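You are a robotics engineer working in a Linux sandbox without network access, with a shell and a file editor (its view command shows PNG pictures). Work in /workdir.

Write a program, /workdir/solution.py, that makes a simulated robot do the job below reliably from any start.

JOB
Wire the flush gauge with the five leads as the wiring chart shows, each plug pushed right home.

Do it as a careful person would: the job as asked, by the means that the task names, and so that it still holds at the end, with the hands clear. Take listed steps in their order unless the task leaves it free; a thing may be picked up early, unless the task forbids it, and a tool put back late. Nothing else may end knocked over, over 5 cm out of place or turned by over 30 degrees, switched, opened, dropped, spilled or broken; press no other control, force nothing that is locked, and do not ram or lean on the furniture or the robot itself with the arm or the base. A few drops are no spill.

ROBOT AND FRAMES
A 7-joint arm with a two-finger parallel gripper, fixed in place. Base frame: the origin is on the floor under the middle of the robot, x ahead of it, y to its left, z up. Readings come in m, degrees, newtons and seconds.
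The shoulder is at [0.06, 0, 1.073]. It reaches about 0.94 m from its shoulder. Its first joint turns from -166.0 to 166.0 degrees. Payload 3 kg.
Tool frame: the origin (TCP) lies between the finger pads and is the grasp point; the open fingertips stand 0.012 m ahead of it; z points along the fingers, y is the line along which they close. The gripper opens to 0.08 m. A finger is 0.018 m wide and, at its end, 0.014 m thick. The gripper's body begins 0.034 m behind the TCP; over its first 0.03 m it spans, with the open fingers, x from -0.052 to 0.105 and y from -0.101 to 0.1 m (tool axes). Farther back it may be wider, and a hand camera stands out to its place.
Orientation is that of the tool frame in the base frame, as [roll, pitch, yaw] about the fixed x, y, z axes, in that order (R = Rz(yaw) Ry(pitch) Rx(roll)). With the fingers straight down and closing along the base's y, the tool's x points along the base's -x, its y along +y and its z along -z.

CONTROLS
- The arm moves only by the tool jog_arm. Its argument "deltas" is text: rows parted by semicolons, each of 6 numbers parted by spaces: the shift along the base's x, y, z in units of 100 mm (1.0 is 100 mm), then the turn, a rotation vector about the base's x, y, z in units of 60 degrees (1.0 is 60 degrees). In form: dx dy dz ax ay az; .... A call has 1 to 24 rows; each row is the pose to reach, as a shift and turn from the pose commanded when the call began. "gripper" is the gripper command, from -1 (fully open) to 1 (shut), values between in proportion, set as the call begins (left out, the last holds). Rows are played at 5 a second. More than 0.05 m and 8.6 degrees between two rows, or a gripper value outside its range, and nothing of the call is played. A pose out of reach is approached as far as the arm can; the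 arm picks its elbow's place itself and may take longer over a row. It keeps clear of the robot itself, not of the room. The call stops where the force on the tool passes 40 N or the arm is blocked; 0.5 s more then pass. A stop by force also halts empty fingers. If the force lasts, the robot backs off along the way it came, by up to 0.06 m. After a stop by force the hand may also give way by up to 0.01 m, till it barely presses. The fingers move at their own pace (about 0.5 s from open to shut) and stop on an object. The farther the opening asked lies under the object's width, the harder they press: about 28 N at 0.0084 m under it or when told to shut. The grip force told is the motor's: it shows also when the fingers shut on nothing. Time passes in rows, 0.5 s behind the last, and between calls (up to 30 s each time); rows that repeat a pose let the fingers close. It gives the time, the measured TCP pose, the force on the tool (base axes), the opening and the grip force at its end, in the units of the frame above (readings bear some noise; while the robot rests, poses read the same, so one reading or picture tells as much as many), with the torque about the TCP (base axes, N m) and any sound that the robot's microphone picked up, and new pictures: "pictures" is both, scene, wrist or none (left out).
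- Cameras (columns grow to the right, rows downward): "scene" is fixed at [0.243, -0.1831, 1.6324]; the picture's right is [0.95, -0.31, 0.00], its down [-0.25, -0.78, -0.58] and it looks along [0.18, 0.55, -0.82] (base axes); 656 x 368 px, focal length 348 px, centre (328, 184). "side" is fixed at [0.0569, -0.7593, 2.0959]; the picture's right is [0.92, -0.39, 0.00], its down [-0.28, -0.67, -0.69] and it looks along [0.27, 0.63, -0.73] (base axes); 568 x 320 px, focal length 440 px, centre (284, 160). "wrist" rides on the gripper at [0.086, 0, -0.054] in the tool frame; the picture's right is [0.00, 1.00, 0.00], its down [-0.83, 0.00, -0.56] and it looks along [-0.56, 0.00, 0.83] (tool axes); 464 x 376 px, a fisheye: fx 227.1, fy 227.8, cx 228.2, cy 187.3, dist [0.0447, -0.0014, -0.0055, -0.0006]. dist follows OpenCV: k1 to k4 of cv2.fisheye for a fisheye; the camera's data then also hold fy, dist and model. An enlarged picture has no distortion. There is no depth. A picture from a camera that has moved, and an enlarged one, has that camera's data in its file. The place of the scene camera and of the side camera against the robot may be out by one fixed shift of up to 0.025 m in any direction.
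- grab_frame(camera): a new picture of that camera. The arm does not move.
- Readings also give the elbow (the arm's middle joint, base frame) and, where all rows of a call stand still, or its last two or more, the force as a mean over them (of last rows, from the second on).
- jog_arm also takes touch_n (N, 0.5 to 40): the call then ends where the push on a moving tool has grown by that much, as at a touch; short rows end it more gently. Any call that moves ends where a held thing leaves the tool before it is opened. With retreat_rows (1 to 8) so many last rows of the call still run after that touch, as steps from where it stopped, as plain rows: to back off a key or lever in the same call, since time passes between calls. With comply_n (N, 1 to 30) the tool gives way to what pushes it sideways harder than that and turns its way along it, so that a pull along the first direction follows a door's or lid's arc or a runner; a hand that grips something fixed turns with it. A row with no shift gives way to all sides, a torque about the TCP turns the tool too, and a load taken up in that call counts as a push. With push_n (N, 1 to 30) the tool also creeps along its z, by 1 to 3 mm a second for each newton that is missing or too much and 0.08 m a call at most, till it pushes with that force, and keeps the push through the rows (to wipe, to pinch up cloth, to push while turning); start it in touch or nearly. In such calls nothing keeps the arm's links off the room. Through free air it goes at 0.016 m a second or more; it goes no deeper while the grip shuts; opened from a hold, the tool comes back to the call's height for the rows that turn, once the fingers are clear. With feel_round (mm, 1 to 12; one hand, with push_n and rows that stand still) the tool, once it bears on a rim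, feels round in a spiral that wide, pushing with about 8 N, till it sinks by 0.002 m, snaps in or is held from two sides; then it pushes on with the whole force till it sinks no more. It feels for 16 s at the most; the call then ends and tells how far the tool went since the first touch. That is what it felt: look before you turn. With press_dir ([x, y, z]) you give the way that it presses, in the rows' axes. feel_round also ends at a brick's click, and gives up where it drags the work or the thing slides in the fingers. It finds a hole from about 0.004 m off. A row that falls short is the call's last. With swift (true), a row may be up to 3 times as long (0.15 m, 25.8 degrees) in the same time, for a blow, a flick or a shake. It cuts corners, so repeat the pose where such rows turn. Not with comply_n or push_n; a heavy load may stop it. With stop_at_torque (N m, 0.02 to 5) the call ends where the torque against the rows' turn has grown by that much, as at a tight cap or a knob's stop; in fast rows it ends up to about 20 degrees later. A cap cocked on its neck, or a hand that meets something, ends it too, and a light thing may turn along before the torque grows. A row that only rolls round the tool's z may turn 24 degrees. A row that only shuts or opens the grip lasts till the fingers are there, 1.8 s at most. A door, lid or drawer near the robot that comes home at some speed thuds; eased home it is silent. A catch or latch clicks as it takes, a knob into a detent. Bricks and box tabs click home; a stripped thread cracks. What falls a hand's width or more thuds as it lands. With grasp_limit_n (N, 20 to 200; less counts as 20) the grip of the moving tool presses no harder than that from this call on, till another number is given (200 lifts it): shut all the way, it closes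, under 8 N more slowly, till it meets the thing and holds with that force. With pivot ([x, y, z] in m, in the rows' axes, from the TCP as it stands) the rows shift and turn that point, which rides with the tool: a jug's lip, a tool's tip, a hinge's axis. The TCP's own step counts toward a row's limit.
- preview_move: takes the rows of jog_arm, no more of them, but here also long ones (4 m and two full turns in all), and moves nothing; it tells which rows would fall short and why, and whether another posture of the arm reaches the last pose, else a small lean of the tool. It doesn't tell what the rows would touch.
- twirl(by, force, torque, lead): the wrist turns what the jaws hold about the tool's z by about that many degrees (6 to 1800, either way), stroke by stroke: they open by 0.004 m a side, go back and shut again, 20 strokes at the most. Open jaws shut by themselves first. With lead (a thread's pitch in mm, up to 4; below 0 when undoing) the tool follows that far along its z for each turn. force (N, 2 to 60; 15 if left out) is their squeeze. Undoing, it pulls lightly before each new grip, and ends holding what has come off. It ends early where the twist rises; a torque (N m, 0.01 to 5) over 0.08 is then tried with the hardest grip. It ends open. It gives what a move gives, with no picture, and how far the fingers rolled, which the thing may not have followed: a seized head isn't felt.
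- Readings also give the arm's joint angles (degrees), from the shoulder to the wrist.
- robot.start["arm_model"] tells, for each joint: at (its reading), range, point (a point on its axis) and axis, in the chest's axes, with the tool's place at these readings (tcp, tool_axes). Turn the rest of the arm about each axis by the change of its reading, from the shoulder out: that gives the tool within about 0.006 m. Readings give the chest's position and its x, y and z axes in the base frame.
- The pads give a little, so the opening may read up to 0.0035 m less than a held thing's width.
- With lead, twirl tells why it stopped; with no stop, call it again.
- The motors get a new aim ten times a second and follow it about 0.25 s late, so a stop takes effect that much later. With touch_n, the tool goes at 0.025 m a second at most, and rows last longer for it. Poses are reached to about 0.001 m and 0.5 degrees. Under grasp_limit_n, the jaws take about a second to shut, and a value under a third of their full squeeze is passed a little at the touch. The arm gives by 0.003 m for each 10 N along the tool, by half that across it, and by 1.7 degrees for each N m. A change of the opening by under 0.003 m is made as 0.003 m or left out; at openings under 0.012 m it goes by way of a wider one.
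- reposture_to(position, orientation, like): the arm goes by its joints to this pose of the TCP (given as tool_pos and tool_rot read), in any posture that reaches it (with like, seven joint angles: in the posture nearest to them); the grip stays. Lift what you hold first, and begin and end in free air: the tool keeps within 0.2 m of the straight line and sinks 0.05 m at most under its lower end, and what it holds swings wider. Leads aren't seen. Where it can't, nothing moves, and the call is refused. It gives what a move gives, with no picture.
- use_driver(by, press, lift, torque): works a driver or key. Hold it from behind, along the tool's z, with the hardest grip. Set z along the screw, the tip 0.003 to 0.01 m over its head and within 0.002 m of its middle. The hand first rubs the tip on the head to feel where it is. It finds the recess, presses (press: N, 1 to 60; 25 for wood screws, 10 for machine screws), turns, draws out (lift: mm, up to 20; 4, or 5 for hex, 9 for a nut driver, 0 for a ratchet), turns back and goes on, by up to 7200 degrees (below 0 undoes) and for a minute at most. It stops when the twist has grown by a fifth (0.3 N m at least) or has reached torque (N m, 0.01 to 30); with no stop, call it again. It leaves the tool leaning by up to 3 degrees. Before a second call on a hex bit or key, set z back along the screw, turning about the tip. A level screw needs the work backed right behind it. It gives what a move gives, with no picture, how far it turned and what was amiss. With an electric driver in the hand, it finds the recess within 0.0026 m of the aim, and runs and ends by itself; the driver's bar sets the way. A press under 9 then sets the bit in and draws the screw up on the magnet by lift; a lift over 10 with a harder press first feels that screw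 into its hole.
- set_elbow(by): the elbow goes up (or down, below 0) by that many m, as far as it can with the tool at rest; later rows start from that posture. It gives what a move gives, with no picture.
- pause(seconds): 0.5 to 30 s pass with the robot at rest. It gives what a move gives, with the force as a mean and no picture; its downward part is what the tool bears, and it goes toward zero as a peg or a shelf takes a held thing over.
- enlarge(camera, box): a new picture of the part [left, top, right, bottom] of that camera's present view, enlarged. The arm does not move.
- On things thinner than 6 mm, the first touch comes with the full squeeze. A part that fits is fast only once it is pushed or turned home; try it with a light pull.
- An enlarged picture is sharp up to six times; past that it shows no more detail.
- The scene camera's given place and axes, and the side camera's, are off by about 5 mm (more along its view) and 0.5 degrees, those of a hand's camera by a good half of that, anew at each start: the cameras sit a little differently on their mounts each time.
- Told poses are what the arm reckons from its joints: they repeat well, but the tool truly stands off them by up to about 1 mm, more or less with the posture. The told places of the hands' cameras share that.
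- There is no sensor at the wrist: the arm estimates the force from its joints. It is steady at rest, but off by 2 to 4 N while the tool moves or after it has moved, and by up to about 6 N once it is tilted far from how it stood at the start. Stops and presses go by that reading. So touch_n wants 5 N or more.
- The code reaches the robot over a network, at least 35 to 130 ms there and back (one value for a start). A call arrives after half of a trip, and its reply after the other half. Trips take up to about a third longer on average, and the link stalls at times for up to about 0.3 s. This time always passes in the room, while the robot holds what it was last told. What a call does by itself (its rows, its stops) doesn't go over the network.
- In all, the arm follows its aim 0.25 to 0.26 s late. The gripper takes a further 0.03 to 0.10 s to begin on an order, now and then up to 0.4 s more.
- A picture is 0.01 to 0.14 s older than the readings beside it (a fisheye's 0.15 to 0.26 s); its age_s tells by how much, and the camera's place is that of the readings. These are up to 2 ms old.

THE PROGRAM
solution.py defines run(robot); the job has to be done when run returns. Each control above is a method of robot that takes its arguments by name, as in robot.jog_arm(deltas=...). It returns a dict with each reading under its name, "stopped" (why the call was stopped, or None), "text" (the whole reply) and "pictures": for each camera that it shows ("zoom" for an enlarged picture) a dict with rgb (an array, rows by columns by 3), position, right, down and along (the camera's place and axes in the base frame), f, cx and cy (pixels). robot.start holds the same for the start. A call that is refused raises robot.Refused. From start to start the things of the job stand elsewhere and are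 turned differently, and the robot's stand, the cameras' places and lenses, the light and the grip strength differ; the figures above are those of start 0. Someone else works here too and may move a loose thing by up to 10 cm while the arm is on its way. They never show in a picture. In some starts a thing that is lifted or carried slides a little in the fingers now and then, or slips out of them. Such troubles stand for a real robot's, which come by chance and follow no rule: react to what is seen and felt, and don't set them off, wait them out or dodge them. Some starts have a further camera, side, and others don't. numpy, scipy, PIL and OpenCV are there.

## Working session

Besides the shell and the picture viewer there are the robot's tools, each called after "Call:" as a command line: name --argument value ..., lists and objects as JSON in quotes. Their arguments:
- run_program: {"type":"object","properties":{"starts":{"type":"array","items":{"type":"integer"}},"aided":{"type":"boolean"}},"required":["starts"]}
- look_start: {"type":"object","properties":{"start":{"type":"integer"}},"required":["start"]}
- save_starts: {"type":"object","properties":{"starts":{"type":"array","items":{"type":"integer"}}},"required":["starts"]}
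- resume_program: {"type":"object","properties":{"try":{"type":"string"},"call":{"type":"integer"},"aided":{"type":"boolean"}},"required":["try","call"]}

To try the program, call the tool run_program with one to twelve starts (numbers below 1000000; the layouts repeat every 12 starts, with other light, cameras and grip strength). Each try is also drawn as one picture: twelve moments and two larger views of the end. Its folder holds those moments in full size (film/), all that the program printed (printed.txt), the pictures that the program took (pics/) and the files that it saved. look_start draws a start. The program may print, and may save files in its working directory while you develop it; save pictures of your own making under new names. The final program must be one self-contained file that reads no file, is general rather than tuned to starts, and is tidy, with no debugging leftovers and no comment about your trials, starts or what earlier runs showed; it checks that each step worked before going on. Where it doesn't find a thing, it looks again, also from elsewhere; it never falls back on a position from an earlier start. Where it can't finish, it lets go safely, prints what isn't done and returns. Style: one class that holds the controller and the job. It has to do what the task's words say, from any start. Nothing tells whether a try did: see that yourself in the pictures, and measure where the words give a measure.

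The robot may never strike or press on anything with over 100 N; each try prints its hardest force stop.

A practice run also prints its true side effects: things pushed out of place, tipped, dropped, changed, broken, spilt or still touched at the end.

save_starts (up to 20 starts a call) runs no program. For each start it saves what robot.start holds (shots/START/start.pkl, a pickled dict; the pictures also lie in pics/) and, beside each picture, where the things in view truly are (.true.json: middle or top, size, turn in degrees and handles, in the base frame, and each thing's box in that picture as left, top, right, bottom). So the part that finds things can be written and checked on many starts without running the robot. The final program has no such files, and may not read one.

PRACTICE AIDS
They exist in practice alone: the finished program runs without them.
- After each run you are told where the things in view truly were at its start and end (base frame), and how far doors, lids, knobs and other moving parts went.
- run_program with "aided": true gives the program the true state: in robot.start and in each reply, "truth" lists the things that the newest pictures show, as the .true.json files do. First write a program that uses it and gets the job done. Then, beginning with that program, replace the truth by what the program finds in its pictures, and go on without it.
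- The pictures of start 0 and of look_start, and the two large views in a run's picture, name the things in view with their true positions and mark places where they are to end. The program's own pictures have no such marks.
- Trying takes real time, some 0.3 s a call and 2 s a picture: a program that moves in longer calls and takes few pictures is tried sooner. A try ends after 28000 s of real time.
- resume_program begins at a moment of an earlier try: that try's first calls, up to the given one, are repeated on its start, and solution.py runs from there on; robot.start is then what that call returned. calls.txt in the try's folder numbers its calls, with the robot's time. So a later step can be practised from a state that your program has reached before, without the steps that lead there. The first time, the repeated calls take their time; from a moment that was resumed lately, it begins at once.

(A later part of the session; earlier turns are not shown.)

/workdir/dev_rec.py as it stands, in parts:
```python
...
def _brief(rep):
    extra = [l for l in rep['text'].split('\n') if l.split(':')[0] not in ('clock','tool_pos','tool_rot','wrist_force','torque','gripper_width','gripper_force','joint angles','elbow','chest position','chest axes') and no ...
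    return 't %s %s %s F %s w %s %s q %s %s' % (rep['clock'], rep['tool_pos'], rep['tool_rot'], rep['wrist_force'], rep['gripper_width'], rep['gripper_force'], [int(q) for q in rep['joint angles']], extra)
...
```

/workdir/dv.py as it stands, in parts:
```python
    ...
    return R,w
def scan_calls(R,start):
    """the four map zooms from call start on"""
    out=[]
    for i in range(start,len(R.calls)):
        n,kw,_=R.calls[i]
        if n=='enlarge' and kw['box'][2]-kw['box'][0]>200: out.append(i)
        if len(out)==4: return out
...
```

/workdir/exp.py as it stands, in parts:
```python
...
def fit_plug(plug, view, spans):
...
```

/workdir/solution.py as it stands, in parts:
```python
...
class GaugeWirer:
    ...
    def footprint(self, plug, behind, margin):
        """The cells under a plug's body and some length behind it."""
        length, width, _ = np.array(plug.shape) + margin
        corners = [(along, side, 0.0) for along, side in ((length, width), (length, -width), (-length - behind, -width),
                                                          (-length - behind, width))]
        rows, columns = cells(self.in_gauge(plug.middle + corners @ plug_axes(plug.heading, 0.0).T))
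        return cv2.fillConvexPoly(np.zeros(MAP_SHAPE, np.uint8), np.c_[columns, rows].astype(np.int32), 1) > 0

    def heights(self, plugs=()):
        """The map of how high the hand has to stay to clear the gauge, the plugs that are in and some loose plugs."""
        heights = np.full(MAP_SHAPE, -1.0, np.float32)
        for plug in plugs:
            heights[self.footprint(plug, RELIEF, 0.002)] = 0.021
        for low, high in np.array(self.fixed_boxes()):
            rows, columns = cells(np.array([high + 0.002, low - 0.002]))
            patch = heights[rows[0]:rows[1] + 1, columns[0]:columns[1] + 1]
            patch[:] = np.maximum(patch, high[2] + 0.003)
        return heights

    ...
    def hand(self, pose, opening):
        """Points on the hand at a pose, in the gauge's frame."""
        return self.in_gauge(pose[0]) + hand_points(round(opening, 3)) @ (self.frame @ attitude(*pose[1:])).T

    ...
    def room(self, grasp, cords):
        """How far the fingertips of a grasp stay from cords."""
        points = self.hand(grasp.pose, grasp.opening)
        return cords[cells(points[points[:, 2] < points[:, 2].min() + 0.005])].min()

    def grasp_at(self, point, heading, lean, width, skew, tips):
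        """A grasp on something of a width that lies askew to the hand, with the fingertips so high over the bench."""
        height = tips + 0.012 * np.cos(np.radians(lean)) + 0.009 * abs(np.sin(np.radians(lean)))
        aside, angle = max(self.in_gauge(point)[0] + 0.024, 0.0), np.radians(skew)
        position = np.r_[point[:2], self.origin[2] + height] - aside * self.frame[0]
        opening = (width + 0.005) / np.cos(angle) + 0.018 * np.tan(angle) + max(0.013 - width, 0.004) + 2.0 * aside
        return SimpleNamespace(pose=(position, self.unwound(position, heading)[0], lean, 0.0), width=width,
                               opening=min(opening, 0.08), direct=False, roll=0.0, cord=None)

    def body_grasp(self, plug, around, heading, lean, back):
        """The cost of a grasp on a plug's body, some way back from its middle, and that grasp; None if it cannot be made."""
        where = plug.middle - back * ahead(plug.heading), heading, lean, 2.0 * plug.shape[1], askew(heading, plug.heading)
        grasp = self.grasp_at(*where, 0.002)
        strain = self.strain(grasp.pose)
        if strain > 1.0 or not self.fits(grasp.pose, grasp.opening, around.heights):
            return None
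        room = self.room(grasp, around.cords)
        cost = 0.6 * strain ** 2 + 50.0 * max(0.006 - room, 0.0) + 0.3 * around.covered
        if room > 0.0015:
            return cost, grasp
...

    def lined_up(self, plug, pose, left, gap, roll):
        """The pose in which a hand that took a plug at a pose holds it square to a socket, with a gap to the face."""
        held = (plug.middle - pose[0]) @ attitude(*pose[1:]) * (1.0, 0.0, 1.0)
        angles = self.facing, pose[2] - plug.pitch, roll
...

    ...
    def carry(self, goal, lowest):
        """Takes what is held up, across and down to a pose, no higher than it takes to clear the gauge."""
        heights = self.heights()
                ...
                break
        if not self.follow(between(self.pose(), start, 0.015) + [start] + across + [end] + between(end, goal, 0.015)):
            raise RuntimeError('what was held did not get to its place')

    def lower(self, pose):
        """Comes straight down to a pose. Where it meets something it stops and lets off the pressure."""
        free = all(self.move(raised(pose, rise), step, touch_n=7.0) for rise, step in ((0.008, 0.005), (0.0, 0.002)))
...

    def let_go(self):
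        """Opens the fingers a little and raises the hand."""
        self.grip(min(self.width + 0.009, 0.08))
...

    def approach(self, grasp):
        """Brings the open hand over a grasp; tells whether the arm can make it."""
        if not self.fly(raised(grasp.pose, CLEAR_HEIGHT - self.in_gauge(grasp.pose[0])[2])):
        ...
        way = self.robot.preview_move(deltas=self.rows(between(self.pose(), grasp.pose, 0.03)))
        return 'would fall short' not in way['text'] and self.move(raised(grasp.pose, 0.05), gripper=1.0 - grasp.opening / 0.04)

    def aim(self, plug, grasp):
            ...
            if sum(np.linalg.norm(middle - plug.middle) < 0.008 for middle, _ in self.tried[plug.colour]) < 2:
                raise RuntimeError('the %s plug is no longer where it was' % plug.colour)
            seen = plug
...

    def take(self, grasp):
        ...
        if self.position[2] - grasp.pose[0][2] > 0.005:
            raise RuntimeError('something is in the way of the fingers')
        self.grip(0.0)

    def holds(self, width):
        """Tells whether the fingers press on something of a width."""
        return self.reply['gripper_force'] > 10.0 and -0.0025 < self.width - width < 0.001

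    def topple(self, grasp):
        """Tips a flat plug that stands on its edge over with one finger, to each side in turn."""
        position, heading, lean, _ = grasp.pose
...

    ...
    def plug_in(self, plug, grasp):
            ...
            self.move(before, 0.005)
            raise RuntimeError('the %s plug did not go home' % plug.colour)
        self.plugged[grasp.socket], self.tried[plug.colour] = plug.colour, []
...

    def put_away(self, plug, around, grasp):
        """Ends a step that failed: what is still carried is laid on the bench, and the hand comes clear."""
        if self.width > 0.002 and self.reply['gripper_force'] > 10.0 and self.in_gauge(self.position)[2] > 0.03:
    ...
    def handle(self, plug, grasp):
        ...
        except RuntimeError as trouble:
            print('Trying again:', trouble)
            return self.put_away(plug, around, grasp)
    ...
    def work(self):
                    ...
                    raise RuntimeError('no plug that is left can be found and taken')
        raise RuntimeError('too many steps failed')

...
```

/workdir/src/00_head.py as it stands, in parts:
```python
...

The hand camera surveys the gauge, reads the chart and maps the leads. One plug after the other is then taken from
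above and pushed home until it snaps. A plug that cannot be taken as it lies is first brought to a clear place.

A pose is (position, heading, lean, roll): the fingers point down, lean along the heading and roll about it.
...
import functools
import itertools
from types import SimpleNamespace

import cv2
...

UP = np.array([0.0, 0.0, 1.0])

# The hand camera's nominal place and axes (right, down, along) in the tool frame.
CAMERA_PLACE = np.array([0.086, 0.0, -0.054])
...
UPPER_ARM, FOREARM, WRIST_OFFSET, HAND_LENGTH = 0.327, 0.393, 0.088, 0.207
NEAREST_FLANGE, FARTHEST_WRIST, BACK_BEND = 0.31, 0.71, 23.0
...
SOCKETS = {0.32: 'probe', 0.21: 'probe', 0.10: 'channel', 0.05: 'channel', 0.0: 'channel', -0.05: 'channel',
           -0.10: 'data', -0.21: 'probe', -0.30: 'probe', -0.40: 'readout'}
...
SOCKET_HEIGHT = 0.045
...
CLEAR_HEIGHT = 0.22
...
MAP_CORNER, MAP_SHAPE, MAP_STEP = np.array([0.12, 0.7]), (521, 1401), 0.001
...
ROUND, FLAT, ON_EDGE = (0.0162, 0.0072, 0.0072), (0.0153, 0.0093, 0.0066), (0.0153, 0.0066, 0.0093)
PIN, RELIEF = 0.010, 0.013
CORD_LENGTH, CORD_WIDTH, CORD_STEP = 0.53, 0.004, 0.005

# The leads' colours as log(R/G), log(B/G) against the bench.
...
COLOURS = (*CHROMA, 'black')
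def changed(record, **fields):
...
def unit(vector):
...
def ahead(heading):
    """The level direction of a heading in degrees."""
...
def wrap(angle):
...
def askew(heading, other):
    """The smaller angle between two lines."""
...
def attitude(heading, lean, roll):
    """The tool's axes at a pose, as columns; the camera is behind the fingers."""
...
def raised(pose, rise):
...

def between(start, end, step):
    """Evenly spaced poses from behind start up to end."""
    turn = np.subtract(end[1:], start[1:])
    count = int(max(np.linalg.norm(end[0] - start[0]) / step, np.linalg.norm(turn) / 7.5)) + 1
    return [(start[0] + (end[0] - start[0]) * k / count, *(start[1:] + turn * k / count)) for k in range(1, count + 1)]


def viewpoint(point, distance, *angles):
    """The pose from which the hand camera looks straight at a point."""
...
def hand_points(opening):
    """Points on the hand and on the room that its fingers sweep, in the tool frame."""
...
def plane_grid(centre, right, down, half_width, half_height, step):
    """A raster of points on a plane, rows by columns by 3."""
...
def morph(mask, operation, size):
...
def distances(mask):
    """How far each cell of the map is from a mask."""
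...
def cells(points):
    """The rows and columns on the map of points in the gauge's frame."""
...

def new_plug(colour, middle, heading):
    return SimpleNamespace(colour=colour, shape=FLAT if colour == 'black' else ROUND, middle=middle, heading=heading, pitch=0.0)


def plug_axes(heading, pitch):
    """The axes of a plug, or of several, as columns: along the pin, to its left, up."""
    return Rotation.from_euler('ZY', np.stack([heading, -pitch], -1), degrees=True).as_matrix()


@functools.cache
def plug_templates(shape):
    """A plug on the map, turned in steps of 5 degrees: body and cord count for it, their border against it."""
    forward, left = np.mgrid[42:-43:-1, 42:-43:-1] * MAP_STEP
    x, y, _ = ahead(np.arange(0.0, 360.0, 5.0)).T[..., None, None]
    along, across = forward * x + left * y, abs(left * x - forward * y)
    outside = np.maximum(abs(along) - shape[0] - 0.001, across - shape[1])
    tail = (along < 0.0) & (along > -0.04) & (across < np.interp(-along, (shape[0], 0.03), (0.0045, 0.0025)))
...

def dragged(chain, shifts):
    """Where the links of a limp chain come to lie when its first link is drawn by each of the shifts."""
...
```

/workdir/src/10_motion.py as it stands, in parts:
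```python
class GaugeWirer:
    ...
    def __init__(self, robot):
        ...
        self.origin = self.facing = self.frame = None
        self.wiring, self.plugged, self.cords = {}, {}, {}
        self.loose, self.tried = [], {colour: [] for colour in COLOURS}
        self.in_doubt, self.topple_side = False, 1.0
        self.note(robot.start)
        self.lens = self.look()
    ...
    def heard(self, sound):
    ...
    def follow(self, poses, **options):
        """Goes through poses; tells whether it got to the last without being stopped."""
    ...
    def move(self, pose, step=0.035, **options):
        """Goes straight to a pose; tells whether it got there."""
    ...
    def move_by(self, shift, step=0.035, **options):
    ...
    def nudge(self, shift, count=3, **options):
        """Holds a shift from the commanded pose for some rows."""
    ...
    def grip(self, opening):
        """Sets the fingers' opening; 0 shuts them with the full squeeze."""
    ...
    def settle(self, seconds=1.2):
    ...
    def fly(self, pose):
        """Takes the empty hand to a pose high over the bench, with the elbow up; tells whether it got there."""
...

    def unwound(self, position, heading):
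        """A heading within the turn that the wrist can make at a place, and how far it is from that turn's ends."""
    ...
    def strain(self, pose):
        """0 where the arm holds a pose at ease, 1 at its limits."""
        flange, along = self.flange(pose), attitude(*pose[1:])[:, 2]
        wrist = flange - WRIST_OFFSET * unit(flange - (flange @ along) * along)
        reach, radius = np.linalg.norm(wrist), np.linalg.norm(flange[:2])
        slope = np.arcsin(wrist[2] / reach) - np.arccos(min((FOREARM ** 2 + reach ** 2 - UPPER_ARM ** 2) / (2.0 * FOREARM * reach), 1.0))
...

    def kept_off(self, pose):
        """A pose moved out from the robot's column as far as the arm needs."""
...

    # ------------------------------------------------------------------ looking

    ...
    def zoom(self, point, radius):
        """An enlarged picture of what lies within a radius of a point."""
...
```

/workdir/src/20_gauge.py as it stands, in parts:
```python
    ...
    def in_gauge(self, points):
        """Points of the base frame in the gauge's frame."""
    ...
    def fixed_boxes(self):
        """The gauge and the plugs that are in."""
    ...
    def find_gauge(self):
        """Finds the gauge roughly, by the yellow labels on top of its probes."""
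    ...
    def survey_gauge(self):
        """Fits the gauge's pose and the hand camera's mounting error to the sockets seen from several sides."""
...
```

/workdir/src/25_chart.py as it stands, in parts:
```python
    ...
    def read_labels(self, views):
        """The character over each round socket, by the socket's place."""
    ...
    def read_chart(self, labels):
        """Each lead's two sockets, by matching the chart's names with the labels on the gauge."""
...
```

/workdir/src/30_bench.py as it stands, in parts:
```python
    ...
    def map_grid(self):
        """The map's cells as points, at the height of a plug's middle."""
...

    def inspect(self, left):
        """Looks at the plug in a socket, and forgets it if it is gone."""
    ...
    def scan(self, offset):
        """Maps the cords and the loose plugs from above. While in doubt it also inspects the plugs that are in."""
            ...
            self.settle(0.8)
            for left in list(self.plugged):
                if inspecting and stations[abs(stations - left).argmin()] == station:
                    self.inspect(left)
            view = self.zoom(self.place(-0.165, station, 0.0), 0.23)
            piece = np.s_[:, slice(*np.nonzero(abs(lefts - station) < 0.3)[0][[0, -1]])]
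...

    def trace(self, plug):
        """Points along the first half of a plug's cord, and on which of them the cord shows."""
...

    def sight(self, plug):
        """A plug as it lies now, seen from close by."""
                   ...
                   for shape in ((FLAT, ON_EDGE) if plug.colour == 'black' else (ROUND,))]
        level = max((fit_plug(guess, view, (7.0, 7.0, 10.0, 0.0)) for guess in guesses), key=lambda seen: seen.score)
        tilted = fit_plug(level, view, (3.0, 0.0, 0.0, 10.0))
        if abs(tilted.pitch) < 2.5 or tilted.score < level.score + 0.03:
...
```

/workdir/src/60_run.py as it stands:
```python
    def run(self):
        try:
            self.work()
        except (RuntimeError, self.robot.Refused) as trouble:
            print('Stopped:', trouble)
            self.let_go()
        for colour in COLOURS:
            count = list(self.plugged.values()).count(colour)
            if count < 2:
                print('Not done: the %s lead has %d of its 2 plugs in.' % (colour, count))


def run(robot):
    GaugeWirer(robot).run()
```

View /workdir/v/a.png

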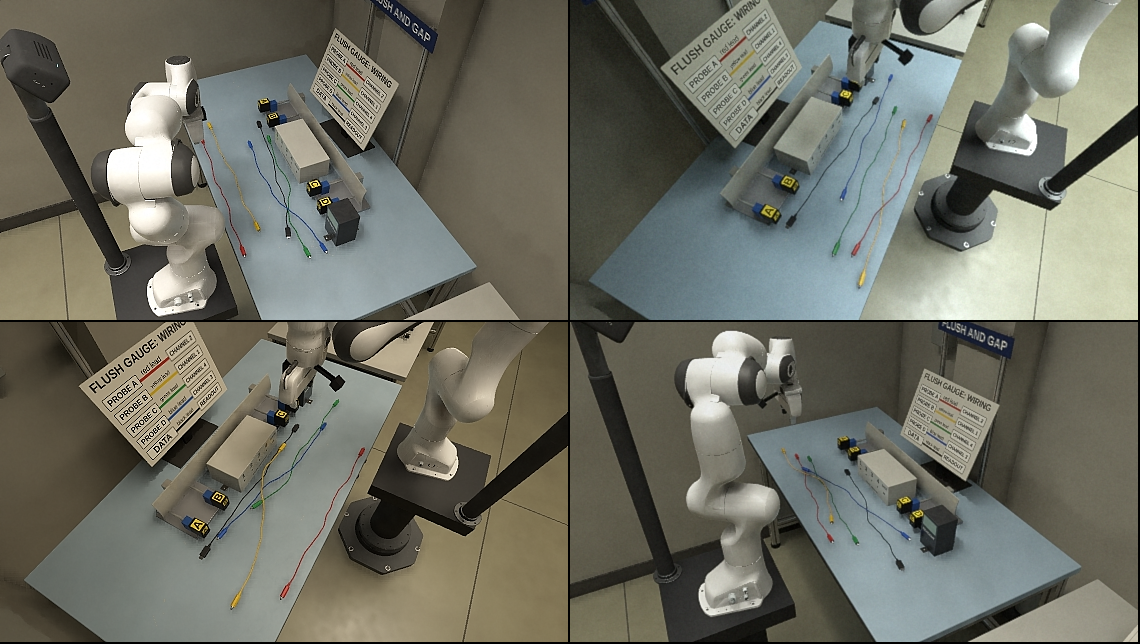

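```bash
cd /workdir; mkdir -p old/v2; cp src/*.py exp.py dv.py old/v2/
python - <<'E'
import re
p='src/00_head.py'; s=open(p).read()
s=s[:s.index('def dragged(')].rstrip()+'\n'
s=s.replace('''The hand camera surveys the gauge, reads the chart and maps the leads. One plug after the other is then taken from
above and pushed home until it snaps. A plug that cannot be taken as it lies is first brought to a clear place.
''','''The hand camera surveys the gauge, reads the chart and maps the leads. One lead after the other is then lifted by a plug
until it hangs free, and laid on top of the others with its far plug in a clear place, so that no cords wind round each
other. Each plug is pushed home until it snaps. A lead whose plugs cannot be taken as they lie is first moved by its cord.
''')
s=s.replace("CORD_LENGTH, CORD_WIDTH, CORD_STEP = 0.53, 0.004, 0.005\n","""CORD_WIDTH = 0.004
# A lead held by a plug: how far the other plug's tip hangs below the fingers and behind them, and how high it is lifted.
HANG, HANG_BACK, LIFT = 0.57, 0.055, 0.64
""")
s=s.replace('''def viewpoint(''','''def eased(start, end, step):
    """Poses from behind start up to end, with a gentle start and stop."""
    poses = between(start, end, step / 16.0)
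    return [poses[int(share * (len(poses) - 1))] for share in np.sin(np.linspace(0.0, np.pi / 2, len(poses) // 10 + 8)[1:]) ** 2]


def viewpoint(''')
s=s.replace('''def between(start, end, step):
    """Evenly spaced poses from behind start up to end."""
    turn = np.subtract(end[1:], start[1:])
    count = int(max(np.linalg.norm(end[0] - start[0]) / step, np.linalg.norm(turn) / 7.5)) + 1
    return [(start[0] + (end[0] - start[0]) * k / count, *(start[1:] + turn * k / count)) for k in range(1, count + 1)]
''','''def between(start, end, step, eased=False):
    """Poses from behind start up to end, no more than a step apart; evenly spaced, or with a gentle start and stop."""
    turn = np.subtract(end[1:], start[1:])
    count = max(np.linalg.norm(end[0] - start[0]) / step, np.linalg.norm(turn) / 7.5)
    shares = np.linspace(0.0, 1.0, int(1.6 * count) + 10 if eased else int(count) + 2)[1:]
    return [(start[0] + (end[0] - start[0]) * share, *(start[1:] + turn * share))
            for share in (np.sin(shares * np.pi / 2) ** 2 if eased else shares)]
''')
s=s[:s.index('def eased(')]+s[s.index('def viewpoint('):]
s=s.replace('''def new_plug(colour, middle, heading):
    return SimpleNamespace(colour=colour, shape=FLAT if colour == 'black' else ROUND, middle=middle, heading=heading, pitch=0.0)
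''','''def new_plug(colour, middle, heading):
    shape = FLAT if colour == 'black' else ROUND
    return SimpleNamespace(colour=colour, shape=shape, middle=middle, heading=heading, pitch=0.0)


def centre_line(mask):
    """Cells in the middle of a single, fairly straight cord on the map, and the cord's angles there."""
    offsets = np.arange(-20.0, 21.0)
    bell = np.exp(-(offsets / 11.0) ** 2)
    mass, down, right, *squares = (cv2.sepFilter2D(mask.astype(np.float32), -1, bell * offsets ** j, bell * offsets ** i)[mask]
                                   for i, j in ((0, 0), (1, 0), (0, 1), (2, 0), (1, 1), (0, 2)))
    spread = (squares[0] - squares[2] + 2j * squares[1]) / mass
    thickness = ((squares[0] + squares[2]) / mass - abs(spread)) / 2
    good = (np.hypot(down, right) < 0.8 * mass) & (thickness < 4.5) & (abs(spread) > 40.0)
    return np.argwhere(mask)[good], np.degrees(np.angle(spread[good])) / 2
''')
open(p,'w').write(s)

p='src/10_motion.py'; s=open(p).read()
s=s.replace('''        self.wiring, self.plugged, self.cords = {}, {}, {}
        self.loose, self.tried = [], {colour: [] for colour in COLOURS}
''','''        self.wiring, self.plugged, self.cords = {}, {}, {}
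        self.loose, self.suspects = [], set()
        self.tried, self.landings = ({colour: [] for colour in COLOURS} for _ in range(2))
''')
s=s.replace('''    def unwound(''','''    def wrist(self, pose):
        """The wrist's place from the shoulder at a pose."""
        flange, along = self.flange(pose), attitude(*pose[1:])[:, 2]
        return flange - WRIST_OFFSET * unit(flange - (flange @ along) * along)

    def unwound(''')
s=s.replace('''        flange, along = self.flange(pose), attitude(*pose[1:])[:, 2]
        wrist = flange - WRIST_OFFSET * unit(flange - (flange @ along) * along)
        reach,''','''        flange, wrist, along = self.flange(pose), self.wrist(pose), attitude(*pose[1:])[:, 2]
        reach,''')
i=s.index('    def kept_off'); j=s.index('    # ------------------------------------------------------------------ looking')
s=s[:i]+'''    def within_reach(self, pose):
        """A pose moved out from the robot's column, or in toward it, as far as the arm needs."""
        flange = self.flange(pose) * (1.0, 1.0, 0.0)
        for shift in np.arange(max(NEAREST_FLANGE - np.linalg.norm(flange), 0.0), -0.4, -0.003):
            moved = pose[0] + shift * unit(flange), *pose[1:]
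            if np.linalg.norm(self.wrist(moved)) < FARTHEST_WRIST - 0.01:
                break
        return moved

'''+s[j:]
open(p,'w').write(s)

p='src/30_bench.py'; s=open(p).read()
i=s.index('    def inspect'); j=s.index('    def scan')
s=s[:i]+'''    def check(self, left):
        """The plug of a socket as it is seen from here, and whether it is plainly home."""
        plug = self.plugged[left]
        guess = changed(plug, middle=plug.middle - 0.004 * self.frame[0])
        seen = fit_plug(guess, self.zoom(guess.middle, 0.04), (8.0, 3.0, 12.0, 0.0))
        gap = (plug.middle - seen.middle) @ self.frame[0]
        return seen, seen.score > 0.45 and gap < 0.002 and askew(seen.heading, self.facing) < 5.0

'''+s[j:]
s=s.replace('''            for left in list(self.plugged):
                if inspecting and stations[abs(stations - left).argmin()] == station:
                    self.inspect(left)
''','''            for left in self.plugged:
                if inspecting and stations[abs(stations - left).argmin()] == station and not self.check(left)[1]:
                    self.suspects.add(left)
''')
i=s.index('    def trace'); j=s.index('    def sight')
s=s[:i]+s[j:]
s=s.replace('''        level = max((fit_plug(guess, view, (7.0, 7.0, 10.0, 0.0)) for guess in guesses), key=lambda seen: seen.score)
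''','''        guesses = [fit_plug(guess, view, (7.0, 7.0, 10.0, 0.0)) for guess in guesses]
        guesses += [fit_plug(guess, view, (7.0, 4.0, 10.0, 0.0)) for guess in guesses]
        level = max(guesses, key=lambda seen: seen.score)
''')
open(p,'w').write(s)
E
cat > src/40_plan.py <<'E'
    # ------------------------------------------------------------------ planning

    def free_sockets(self, colour):
        return [left for left in self.wiring[colour] if left not in self.plugged]

    def footprint(self, plug, behind, margin):
        """The cells under a plug's body and some length behind it."""
        length, width, _ = np.array(plug.shape) + margin
        corners = [(length, width, 0.0), (length, -width, 0.0), (-length - behind, -width, 0.0), (-length - behind, width, 0.0)]
        rows, columns = cells(self.in_gauge(plug.middle + corners @ plug_axes(plug.heading, 0.0).T))
        return cv2.fillConvexPoly(np.zeros(MAP_SHAPE, np.uint8), np.c_[columns, rows].astype(np.int32), 1) > 0

    def heights(self, plugs=()):
        """The map of how high the hand has to stay to clear the gauge, the plugs that are in and some loose plugs."""
        heights = np.full(MAP_SHAPE, -1.0, np.float32)
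        for plug in plugs:
            heights[self.footprint(plug, RELIEF, 0.002)] = 0.021
        for low, high in np.array(self.fixed_boxes()):
            rows, columns = cells(np.array([high + 0.002, low - 0.002]))
            patch = heights[rows[0]:rows[1] + 1, columns[0]:columns[1] + 1]
            patch[:] = np.maximum(patch, high[2] + 0.003)
        return heights

    def other_leads(self, colour):
        return morph(np.any([mask for other, mask in self.cords.items() if other != colour], 0), cv2.MORPH_OPEN, 2)

    def surroundings(self, plug):
        """What is around a plug: the heights of other things, how far cords are, and whether one lies over it."""
        others = self.other_leads(plug.colour)
        own = morph(self.cords[plug.colour] & ~self.footprint(plug, 0.035, 0.005), cv2.MORPH_OPEN, 2)
        return SimpleNamespace(heights=self.heights([other for other in self.loose if other is not plug]),
                               cords=distances(others | own), covered=(others & self.footprint(plug, 0.0, -0.003)).sum() > 12)

    def hand(self, pose, opening):
        """Points on the hand at a pose, in the gauge's frame."""
        return self.in_gauge(pose[0]) + hand_points(round(opening, 3)) @ (self.frame @ attitude(*pose[1:])).T

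    def fits(self, pose, opening, heights):
        points = self.hand(pose, opening)
        return bool((points[:, 2] > heights[cells(points)]).all())

    def room(self, grasp, cords):
        """How far the fingertips of a grasp stay from cords."""
        points = self.hand(grasp.pose, grasp.opening)
        return cords[cells(points[points[:, 2] < points[:, 2].min() + 0.005])].min()

    def grasp_at(self, point, heading, lean, width, skew, tips):
        """A grasp on something of a width that lies askew to the hand, with the fingertips so high over the bench."""
        height = tips + 0.012 * np.cos(np.radians(lean)) + 0.009 * abs(np.sin(np.radians(lean)))
        position, angle = np.r_[point[:2], self.origin[2] + height], np.radians(skew)
        opening = (width + 0.005) / np.cos(angle) + 0.018 * np.tan(angle) + max(0.013 - width, 0.004)
        return SimpleNamespace(pose=(position, self.unwound(position, heading)[0], lean, 0.0), width=width, opening=opening)

    def body_grasp(self, plug, around, lean, back):
        """The cost of a grasp on a plug's body, some way back from its middle, and that grasp; None if it cannot be made."""
        where = plug.middle - back * ahead(plug.heading), plug.heading, lean, 2.0 * plug.shape[1], 0.0
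        grasp = self.grasp_at(*where, 0.002)
        strain = self.strain(grasp.pose)
        if strain > 1.0 or not self.fits(grasp.pose, grasp.opening, around.heights):
            return None
        room = self.room(grasp, around.cords)
        cost = 0.6 * strain ** 2 + 50.0 * max(0.006 - room, 0.0) + 0.3 * around.covered
        if room > 0.0015:
            return cost, grasp
        return cost + 0.5 + abs(lean) / 40.0 + 1.7 * around.covered, self.grasp_at(*where, CORD_WIDTH + 0.001)

    def lined_up(self, plug, pose, left, gap, roll):
        """The pose in which a hand that took a plug at a pose holds it square to a socket, with a gap to the face."""
        held = (plug.middle - pose[0]) @ attitude(*pose[1:]) * (1.0, 0.0, 1.0)
        angles = self.facing, pose[2] - plug.pitch, roll
        return self.place(-gap - plug.shape[0], left, SOCKET_HEIGHT) - attitude(*angles) @ held, *angles

    def plug_grasps(self, plug, around, left):
        """The grasps with which a loose plug can go into a socket, with their costs."""
        for lean, back in itertools.product((14.0, 7.0, 21.0, 28.0, 0.0), (0.003, 0.007, 0.0, 0.012)):
            found = self.body_grasp(plug, around, lean, back)
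            if not found:
                continue
            cost, grasp = found
            homes = [self.lined_up(plug, grasp.pose, left, 0.0, roll)
                     for roll in ((0.0, 6.0, 12.0, -6.0, -12.0) if plug.shape == ROUND else (0.0,))]
            for extra, home in sorted(((self.strain(home) ** 2 + 0.01 * abs(home[3]), home) for home in homes), key=FIRST):
                if extra < 0.9 and self.fits(home, grasp.opening, around.heights):
                    extra += 0.004 * abs(lean - 12.0) + 15.0 * abs(back - 0.003)
                    yield cost + extra, changed(grasp, socket=left, roll=home[3])
                    break

    def cord_grasps(self, colour, left):
        """The grasps on a lead's cord, with their costs. Before the gauge the fingers stand off centre."""
        heights, others, grid = self.heights(self.loose), distances(self.other_leads(colour)), self.map_grid()
        headings = self.facing + np.arange(0.0, 360.0, 15.0)
        places, angles = centre_line(self.cords[colour])
        for k in np.unique(places // 8, axis=0, return_index=True)[1]:
            point, course = grid[tuple(places[k])], self.facing + angles[k]
            aside = max(self.in_gauge(point)[0] + 0.024, 0.0)
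            far = min([0.2] + [np.linalg.norm(plug.middle - point) for plug in self.loose if plug.colour == colour])
            for heading, lean in itertools.product(headings[askew(headings, course) < 40.0], (0.0, -18.0, 18.0)):
                grasp = self.grasp_at(point - aside * self.frame[0], heading, lean, CORD_WIDTH, askew(heading, course), 0.0)
                grasp = changed(grasp, opening=grasp.opening + 2.0 * aside, socket=left)
                if aside < 0.025 and self.fits(grasp.pose, grasp.opening, heights) and self.strain(grasp.pose) < 1.0:
                    yield (3.0 * far + 0.6 * self.strain(grasp.pose) ** 2 + (askew(heading, course) / 55.0) ** 2 + 0.01 * abs(lean)
                           + 20.0 * aside + 3.0 / (1.0 + (self.room(grasp, others) / 0.003) ** 2)), grasp

    def crowding(self, colour, middles, headings):
        """A cost for each place where a plug might be laid, for being near other leads, the gauge or an edge."""
        others = distances(self.other_leads(colour))
        clear = np.min([others[cells(self.in_gauge(middles + along * ahead(headings)))] for along in (-0.03, 0.0, 0.03)], 0)
        depths, lefts, _ = self.in_gauge(middles).T
        radii = np.linalg.norm((middles - self.shoulder)[:, :2], axis=1)
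        return (1.5 * np.exp(-clear / 0.02) + 25.0 * (abs(depths + 0.2) - 0.07).clip(0.0)
                + 40.0 * (abs(lefts) - 0.55).clip(0.0) + 12.0 * (abs(radii - 0.55) - 0.19).clip(0.0))

    def lay_line(self, plug):
        """The poses through which a hanging lead is laid along the bench, so that its far plug comes to lie as given."""
        heading = self.facing + wrap(plug.heading + 180.0 - self.facing) * 2 / 3
        over = np.r_[plug.middle[:2], self.origin[2]] + HANG_BACK * ahead(heading)
        tip = plug.shape[0] + PIN
        return [(over + (tip - along) * ahead(plug.heading) + height * UP, heading, 14.0, 0.0)
                for along, height in ((0.0, LIFT), (0.0, HANG - 0.01), (0.38, HANG - 0.41))]

    def landing(self, colour, left):
        """The cost of the best place for a lead's far plug while the other goes into a socket, and the plug in that place."""
        middles = self.map_grid()[200:420:10, ::10].reshape(-1, 3)
        depths, sideways, _ = (self.in_gauge(middles) - (-0.12, left, 0.0)).T
        headings, other = self.facing + np.copysign(90.0, sideways), sum(self.wiring[colour]) - left
        other = min(self.wiring[colour], key=lambda socket: abs(socket - other))
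        costs = (self.crowding(colour, middles, headings) + 30.0 * (np.hypot(depths, sideways) - 0.42).clip(0.0)
                 + 12.0 * (0.35 - abs(sideways)).clip(0.0) ** 2 + 0.5 * (sideways * (other - left) < 0.0))
        for middle in self.landings[colour]:
            costs += 0.5 * (np.linalg.norm(middles - middle, axis=1) < 0.06)
        around = SimpleNamespace(heights=self.heights(), cords=np.ones(MAP_SHAPE), covered=False)
        options = []
        for k in np.argsort(costs):
            plug = new_plug(colour, middles[k], headings[k])
            if self.strain(self.lay_line(plug)[0]) < 0.75:
                options.append((costs[k] + min([3.0] + [cost for cost, _ in self.plug_grasps(plug, around, other)]), plug))
                if len(options) > 40 or min(options, key=FIRST)[0] < costs[k] + 0.3:
                    break
        return min(options, key=FIRST)

    def options(self, colour):
        """The steps that can come next for a lead: cost, method, plug and grasp.

        A lead that is begun is finished first. Of the others, those come first that have to be fetched, then those
        nearest the gauge, which the plugs that are in would hem in.
        """
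        free = self.free_sockets(colour)
        plugs = [(plug, self.surroundings(plug)) for plug in self.loose if plug.colour == colour]
        direct = [(cost, self.connect, plug, grasp) for (plug, around), left in itertools.product(plugs, free)
                  for cost, grasp in self.plug_grasps(plug, around, left)]
        if len(free) < 2:
            seated = [self.plugged[left] for left in self.wiring[colour] if left in self.plugged]
            return (direct + [(2.5, self.start_over, plug, plug.grasp) for plug in seated if free]
                    + [(-3.0, self.reseat, plug, plug.grasp) for plug in seated if plug.grasp.socket in self.suspects])
        landings = {left: self.landing(colour, left)[0] for left in free}
        rank = 8.0 + 8.0 * np.median(np.r_[0.2, np.nonzero(self.cords[colour])[0] * MAP_STEP])
        options = [(rank + cost + 0.7 * landings[grasp.socket], *option, grasp) for cost, *option, grasp in direct]
        if not direct or len(self.tried[colour]) > 1:
            options += [((rank + 1.0 if direct else 5.0) + cost, self.fetch, new_plug(colour, grasp.pose[0], grasp.pose[1]), grasp)
                        for cost, grasp in self.cord_grasps(colour, min(landings, key=landings.get))]
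        return options

    def choices(self):
        """The steps that can come next, best first. A grasp that failed before is put off."""
        choices = []
        for colour in sorted(self.wiring, key=lambda colour: len(self.free_sockets(colour))):
            if len(self.free_sockets(colour)) == 2 and min([np.inf] + [choice[0] for choice in choices]) < 2.0:
                break
            for cost, step, plug, grasp in self.options(colour):
                near = [np.linalg.norm(position - grasp.pose[0]) < 0.02 for position in self.tried[colour]]
                choices.append((cost + 0.2 * len(near) + 0.7 * sum(near), step, plug, grasp))
        return [choice[1:] for choice in sorted(choices, key=FIRST)]

    def resting_pose(self, colour):
        """A pose near by at which what is held can be laid down clear of other things, within its cord's reach."""
        level = self.grasp_at(self.position, self.heading, 14.0, self.width, 0.0, 0.002).pose[0]
        places = plane_grid(level, *self.frame[:2], 0.25, 0.25, 0.01).reshape(-1, 3)
        costs = self.crowding(colour, places, self.heading) + 2.0 * np.linalg.norm(places - level, axis=1)
        for left in set(self.wiring[colour]) & set(self.plugged):
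            costs += 30.0 * (np.linalg.norm(places - self.place(-0.12, left, 0.0), axis=1) - 0.4).clip(0.0)
        heights = self.heights()
        for place in places[np.argsort(costs)[:600]]:
            pose = place, self.heading, self.lean, 0.0
            if self.strain(pose) < 0.9 and self.fits(pose, self.width + 0.01, heights):
                return self.grasp_at(place, self.heading, self.lean, self.width, 0.0, 0.002).pose[0], *pose[1:]
        raise RuntimeError('there is no place for the %s lead' % colour)

E
cat > src/50_job.py <<'E'
    # ------------------------------------------------------------------ handling

    def sweep(self, poses, **options):
        """Takes what is held through poses, each as near as the arm gets."""
        if not self.follow([self.within_reach(pose) for pose in poses], **options):
            raise RuntimeError('what was held was stopped on its way')

    def carry(self, goal, lowest):
        """Takes what is held up, across and down to a pose, no higher than it takes to clear the gauge."""
        heights = self.heights()
        for height in np.arange(lowest, CLEAR_HEIGHT, 0.02):
            start, end = (raised(pose, max(height - self.in_gauge(pose[0])[2], 0.0)) for pose in (self.pose(), goal))
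            across = [self.within_reach(pose) for pose in between(start, end, 0.025)]
            if all(self.fits(raised(pose, -0.012), self.width + 0.01, heights) for pose in across):
                break
        if not self.follow(between(self.pose(), start, 0.015) + [start] + across + [end] + between(end, goal, 0.015)):
            raise RuntimeError('what was held did not get to its place')

    def draw_out(self, colour, grasp):
        """Lifts a lead until it hangs free, and lays it along the bench on top of the others."""
        landing = self.landing(colour, grasp.socket)[1]
        self.landings[colour].append(landing.middle)
        depth, left, _ = self.in_gauge(self.position)
        clear = raised(self.pose(), 0.04)
        top = self.place(min(depth, -0.16), left, LIFT), self.heading, max(self.lean, 14.0), 0.0
        self.sweep(between(self.pose(), clear, 0.015) + between(clear, top, 0.02), **({'touch_n': 9.0} if self.plugged else {}))
        self.keep_hold(grasp)
        over, touching, laid = self.lay_line(landing)
        self.sweep(between(self.pose(), over, 0.025, eased=True))
        self.settle(2.0)
        self.sweep(between(over, touching, 0.01) + between(touching, laid, 0.02))
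        self.keep_hold(grasp)

    def lower(self, pose):
        """Comes straight down to a pose. Where it meets something it stops and lets off the pressure."""
        free = all(self.move(raised(pose, rise), step, touch_n=7.0) for rise, step in ((0.008, 0.005), (0.0, 0.002)))
        low = self.position[2]
        if not free or low > pose[0][2] + 0.0006:
            for _ in range(8):
                self.nudge(0.0006 * UP, 1)
                if self.position[2] > low + 0.0003:
                    break

    def let_go(self):
        """Opens the fingers a little and raises the hand."""
        self.grip(min(self.width + 0.009, 0.08))
        self.move_by(0.05 * UP, 0.012)

    def approach(self, grasp):
        """Brings the open hand over a grasp; tells whether the arm can make it."""
        if not self.fly(raised(grasp.pose, CLEAR_HEIGHT - self.in_gauge(grasp.pose[0])[2])):
            return False
        way = self.robot.preview_move(deltas=self.rows(between(self.pose(), grasp.pose, 0.03)))
        return 'would fall short' not in way['text'] and self.move(raised(grasp.pose, 0.05), gripper=1.0 - grasp.opening / 0.04)

    def aim(self, plug, grasp):
        """Looks at a loose plug from over its grasp; returns both as they are now."""
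        seen = self.sight(plug)
        if seen.score < 0.5:
            if sum(np.linalg.norm(position - grasp.pose[0]) < 0.012 for position in self.tried[plug.colour]) < 2:
                raise RuntimeError('the %s plug is no longer where it was' % plug.colour)
            seen = plug
        grasps = [(cost + 0.02 * abs(other.pose[2] - grasp.pose[2]), other)
                  for cost, other in self.plug_grasps(changed(seen, shape=plug.shape), self.surroundings(plug), grasp.socket)]
        if not grasps:
            raise RuntimeError('the %s plug cannot be taken as it lies' % plug.colour)
        best = min(grasps, key=FIRST)[1]
        return seen, changed(best, pose=(best.pose[0], self.heading + wrap(best.pose[1] - self.heading), *best.pose[2:]))

    def take(self, grasp, feel=0.0):
        """Comes down to a grasp, or a little farther to feel for the bench, and shuts the fingers."""
        self.move(raised(grasp.pose, 0.05))
        self.lower(raised(grasp.pose, -feel))
        if self.position[2] - grasp.pose[0][2] > 0.005:
            raise RuntimeError('something is in the way of the fingers')
        self.grip(0.0)

    def holds(self, width):
        """Tells whether the fingers press on something of a width."""
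        return self.reply['gripper_force'] > 10.0 and -0.0025 < self.width - width < 0.001

    def keep_hold(self, grasp):
        if not self.holds(grasp.width):
            raise RuntimeError('the fingers do not hold what they should')

    def topple(self, grasp):
        """Tips a flat plug that stands on its edge over with one finger, to each side in turn."""
        position, heading, lean, _ = grasp.pose
        start = self.grasp_at(position, heading, lean, 0.0, 0.0, 2.0 * FLAT[2]).pose[0], heading, lean, 0.0
        for _ in range(2):
            self.topple_side = -self.topple_side
            end = start[0] + self.topple_side * (grasp.opening / 2 + 0.006) * ahead(heading + 90.0), *start[1:]
            if self.fits(end, grasp.opening, self.heights()):
                self.grip(grasp.opening)
                self.lower(start)
                self.move(end, 0.003, touch_n=8.0)
                break
        self.move_by(0.05 * UP, 0.012)

    def lay(self, colour):
        """Lays what is held in a clear place."""
        pose = self.resting_pose(colour)
        self.carry(raised(pose, 0.02), 0.06)
        self.lower(pose)
        self.let_go()

    def push(self):
        """Pushes a plug whose pin is in its socket on; tells whether it snapped home."""
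        for force in (20.0, 26.0):
            if not self.heard('snap'):
                self.move_by(0.012 * self.frame[0], 0.001, touch_n=force)
        return self.heard('snap')

    def enter(self, pose):
        """Brings the held plug to a pose where half of its pin is in. A pin that meets the rim feels for the hole."""
        self.move(pose, 0.0015, touch_n=8.0)
        if self.reply['stopped'] and (pose[0] - self.position) @ self.frame[0] > 0.002:
            self.nudge(0.0 * UP, 5, push_n=20.0, feel_round=5.0, press_dir=self.frame[0].tolist())

    def pull_out(self, grasp):
        """Draws the held plug straight back out of its socket."""
        doubt, self.in_doubt = self.in_doubt, True
        self.move_by(-0.028 * self.frame[0], 0.002)
        self.keep_hold(grasp)
        del self.plugged[grasp.socket]
        self.suspects.discard(grasp.socket)
        self.in_doubt = doubt

    def plug_in(self, plug, grasp, taken):
        """Carries a plug that was taken at a pose to its socket and pushes it home. A first plug draws its lead out."""
        self.keep_hold(grasp)
        if len(self.free_sockets(plug.colour)) == 2:
            self.draw_out(plug.colour, grasp)
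        before, entered, home = (self.lined_up(plug, taken, grasp.socket, gap, grasp.roll) for gap in (PIN + 0.018, PIN / 2, 0.0))
        self.carry(raised(before, 0.015), 0.105)
        self.move(before, 0.01)
        self.keep_hold(grasp)
        middle = self.place(-plug.shape[0] - 0.0005, grasp.socket, SOCKET_HEIGHT)
        self.plugged[grasp.socket] = changed(new_plug(plug.colour, middle, self.facing), grasp=changed(grasp, pose=home))
        self.enter(entered)
        self.finish(plug, grasp)
        self.in_doubt |= len(self.plugged) == len(SOCKETS)

    def finish(self, plug, grasp):
        """Pushes the held plug home and lets go of it; one that does not snap in is drawn back."""
        if not self.push():
            self.pull_out(grasp)
            raise RuntimeError('the %s plug did not go home' % plug.colour)
        self.tried[plug.colour] = []
        self.let_go()

    def put_away(self, colour):
        """Ends a step that failed: what is still carried is laid on the bench, and the hand comes clear."""
        if self.width > 0.002 and self.reply['gripper_force'] > 10.0 and self.in_gauge(self.position)[2] > 0.03:
            try:
                return self.lay(colour)
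            except RuntimeError:
                self.lower(self.grasp_at(self.position, self.heading, self.lean, 0.0, 0.0, 0.002).pose)
        return self.let_go()

    # ------------------------------------------------------------------ the steps, each begun over its grasp

    def connect(self, plug, grasp):
        """Takes a loose plug and plugs it in."""
        plug, grasp = self.aim(plug, grasp)
        if plug.shape != ON_EDGE:
            self.take(grasp)
        if plug.shape == ON_EDGE or plug.shape == FLAT and self.holds(2.0 * ON_EDGE[1]):
            self.topple(grasp)
        else:
            self.plug_in(plug, grasp, self.pose())

    def fetch(self, plug, grasp):
        """Takes a lead by its cord and lays it out where its plugs can be taken."""
        self.take(grasp, 0.0015)
        self.keep_hold(grasp)
        self.draw_out(plug.colour, grasp)
        self.lay(plug.colour)

    def start_over(self, plug, grasp):
        """Takes the one plug of a lead that is in out again, to lay out the other anew."""
        if not self.check(grasp.socket)[1]:
            self.reseat(plug, grasp)
            return
        self.take(grasp)
        taken = self.pose()
        self.pull_out(grasp)
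        self.plug_in(plug, grasp, taken)

    def reseat(self, plug, grasp):
        """Looks closely at a plug that may have come out. It is pushed home again if it still hangs in its socket."""
        self.settle()
        seen, home = self.check(grasp.socket)
        self.suspects.discard(grasp.socket)
        if seen.score < 0.33:
            del self.plugged[grasp.socket]
        elif not home:
            self.take(changed(grasp, pose=(grasp.pose[0] + (seen.middle - plug.middle) * self.frame[0] ** 2, *grasp.pose[1:])))
            self.finish(plug, grasp)

    # ------------------------------------------------------------------ the job

    def step(self):
        """Does the best step that the arm can make; tells whether it went well."""
        for method, plug, grasp in self.choices()[:12]:
            self.tried[plug.colour].append(grasp.pose[0])
            if self.approach(grasp):
                try:
                    method(plug, grasp)
                    return True
                except RuntimeError as trouble:
                    print('Trying again:', trouble)
                    self.put_away(plug.colour)
                    break
        return False

    def work(self):
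        self.find_gauge()
        self.wiring = self.read_chart(self.read_labels(self.survey_gauge()))
        misses = 0
        for _ in range(60):
            self.scan((0.0, 0.14, -0.14)[misses % 3])
            if len(self.plugged) == len(SOCKETS) and not self.in_doubt and not self.suspects:
                return
            misses = 0 if self.step() else misses + 1
            if misses > 12:
                break
        raise RuntimeError('too many steps failed')

E
python - <<'E'
p='/workdir/src/00_head.py'; s=open(p).read()
s=s.replace("import itertools\n","import itertools\nimport operator\n").replace("UP = np.array([0.0, 0.0, 1.0])\n","UP = np.array([0.0, 0.0, 1.0])\nFIRST = operator.itemgetter(0)\n")
open(p,'w').write(s)
p='/workdir/src/60_run.py'; s=open(p).read()
s=s.replace("count = list(self.plugged.values()).count(colour)","count = sum(plug.colour == colour and left not in self.suspects for left, plug in self.plugged.items())")
open(p,'w').write(s)
p='/workdir/src/40_plan.py'; s=open(p).read()
s=s.replace('''        headings, other = self.facing + np.copysign(90.0, sideways), sum(self.wiring[colour]) - left
        other = min(self.wiring[colour], key=lambda socket: abs(socket - other))
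''','''        headings = self.facing + np.copysign(90.0, sideways)
        other, = set(self.wiring[colour]) - {left}
''')
open(p,'w').write(s)
E
cat src/25_chart.py | tail -30; cat src/*.py > /tmp/all.py; python -m pyflakes /tmp/all.py
```

```text
        down = np.cross(np.cos(CHART_LEAN) * self.frame[0] - np.sin(CHART_LEAN) * UP, right)
        grids = (plane_grid(centre - 0.03 * length * down, right, down, 0.3 * length, 0.115 * length, length / 300)
                 for centre in (bar[0] - 0.32 * length * right, bar[1] + 0.72 * length * right))
        return [character(rectify(view, grid)[..., 1], (22, 55), lambda middle: -middle[0]) for grid in grids]

    def read_chart(self, labels):
        """Each lead's two sockets, by matching the chart's names with the labels on the gauge."""
        for left, distance, lean in ((0.0, 0.42, 40.0), (0.1, 0.38, 35.0), (-0.1, 0.38, 35.0), (0.0, 0.48, 30.0)):
            self.rise(CLEAR_HEIGHT)
            self.move(viewpoint(self.place(CHART_DEPTH, left, CHART_HEIGHT + 0.07), distance, self.facing, lean, 0.0))
            self.settle()
            bars = self.find_bars(self.look())
            if bars is None:
                continue
            view = self.zoom(np.mean(list(bars.values()), (0, 1)), 0.22)
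            bars = self.find_bars(view) or bars
            rows = [self.read_row(view, bar) for bar in bars.values()]
            if any(mark is None for row in rows for mark in row):
                continue
            sides = []
            for marks, kind in zip(zip(*rows), ('probe', 'channel')):
                lefts = [left for left, other in SOCKETS.items() if other == kind]
                score = np.array(marks) @ np.array([labels[left] for left in lefts]).T
                chosen = linear_sum_assignment(score, maximize=True)
                if score[chosen].min() > 0.6:
                    sides.append([lefts[k] for k in chosen[1]])
            if len(sides) == 2:
                return {**dict(zip(bars, zip(*sides))), 'black': tuple(left for left, kind in SOCKETS.items() if kind not in LABELS)}
        raise RuntimeError('the chart could not be read')
python3.13: No module named pyflakes
```

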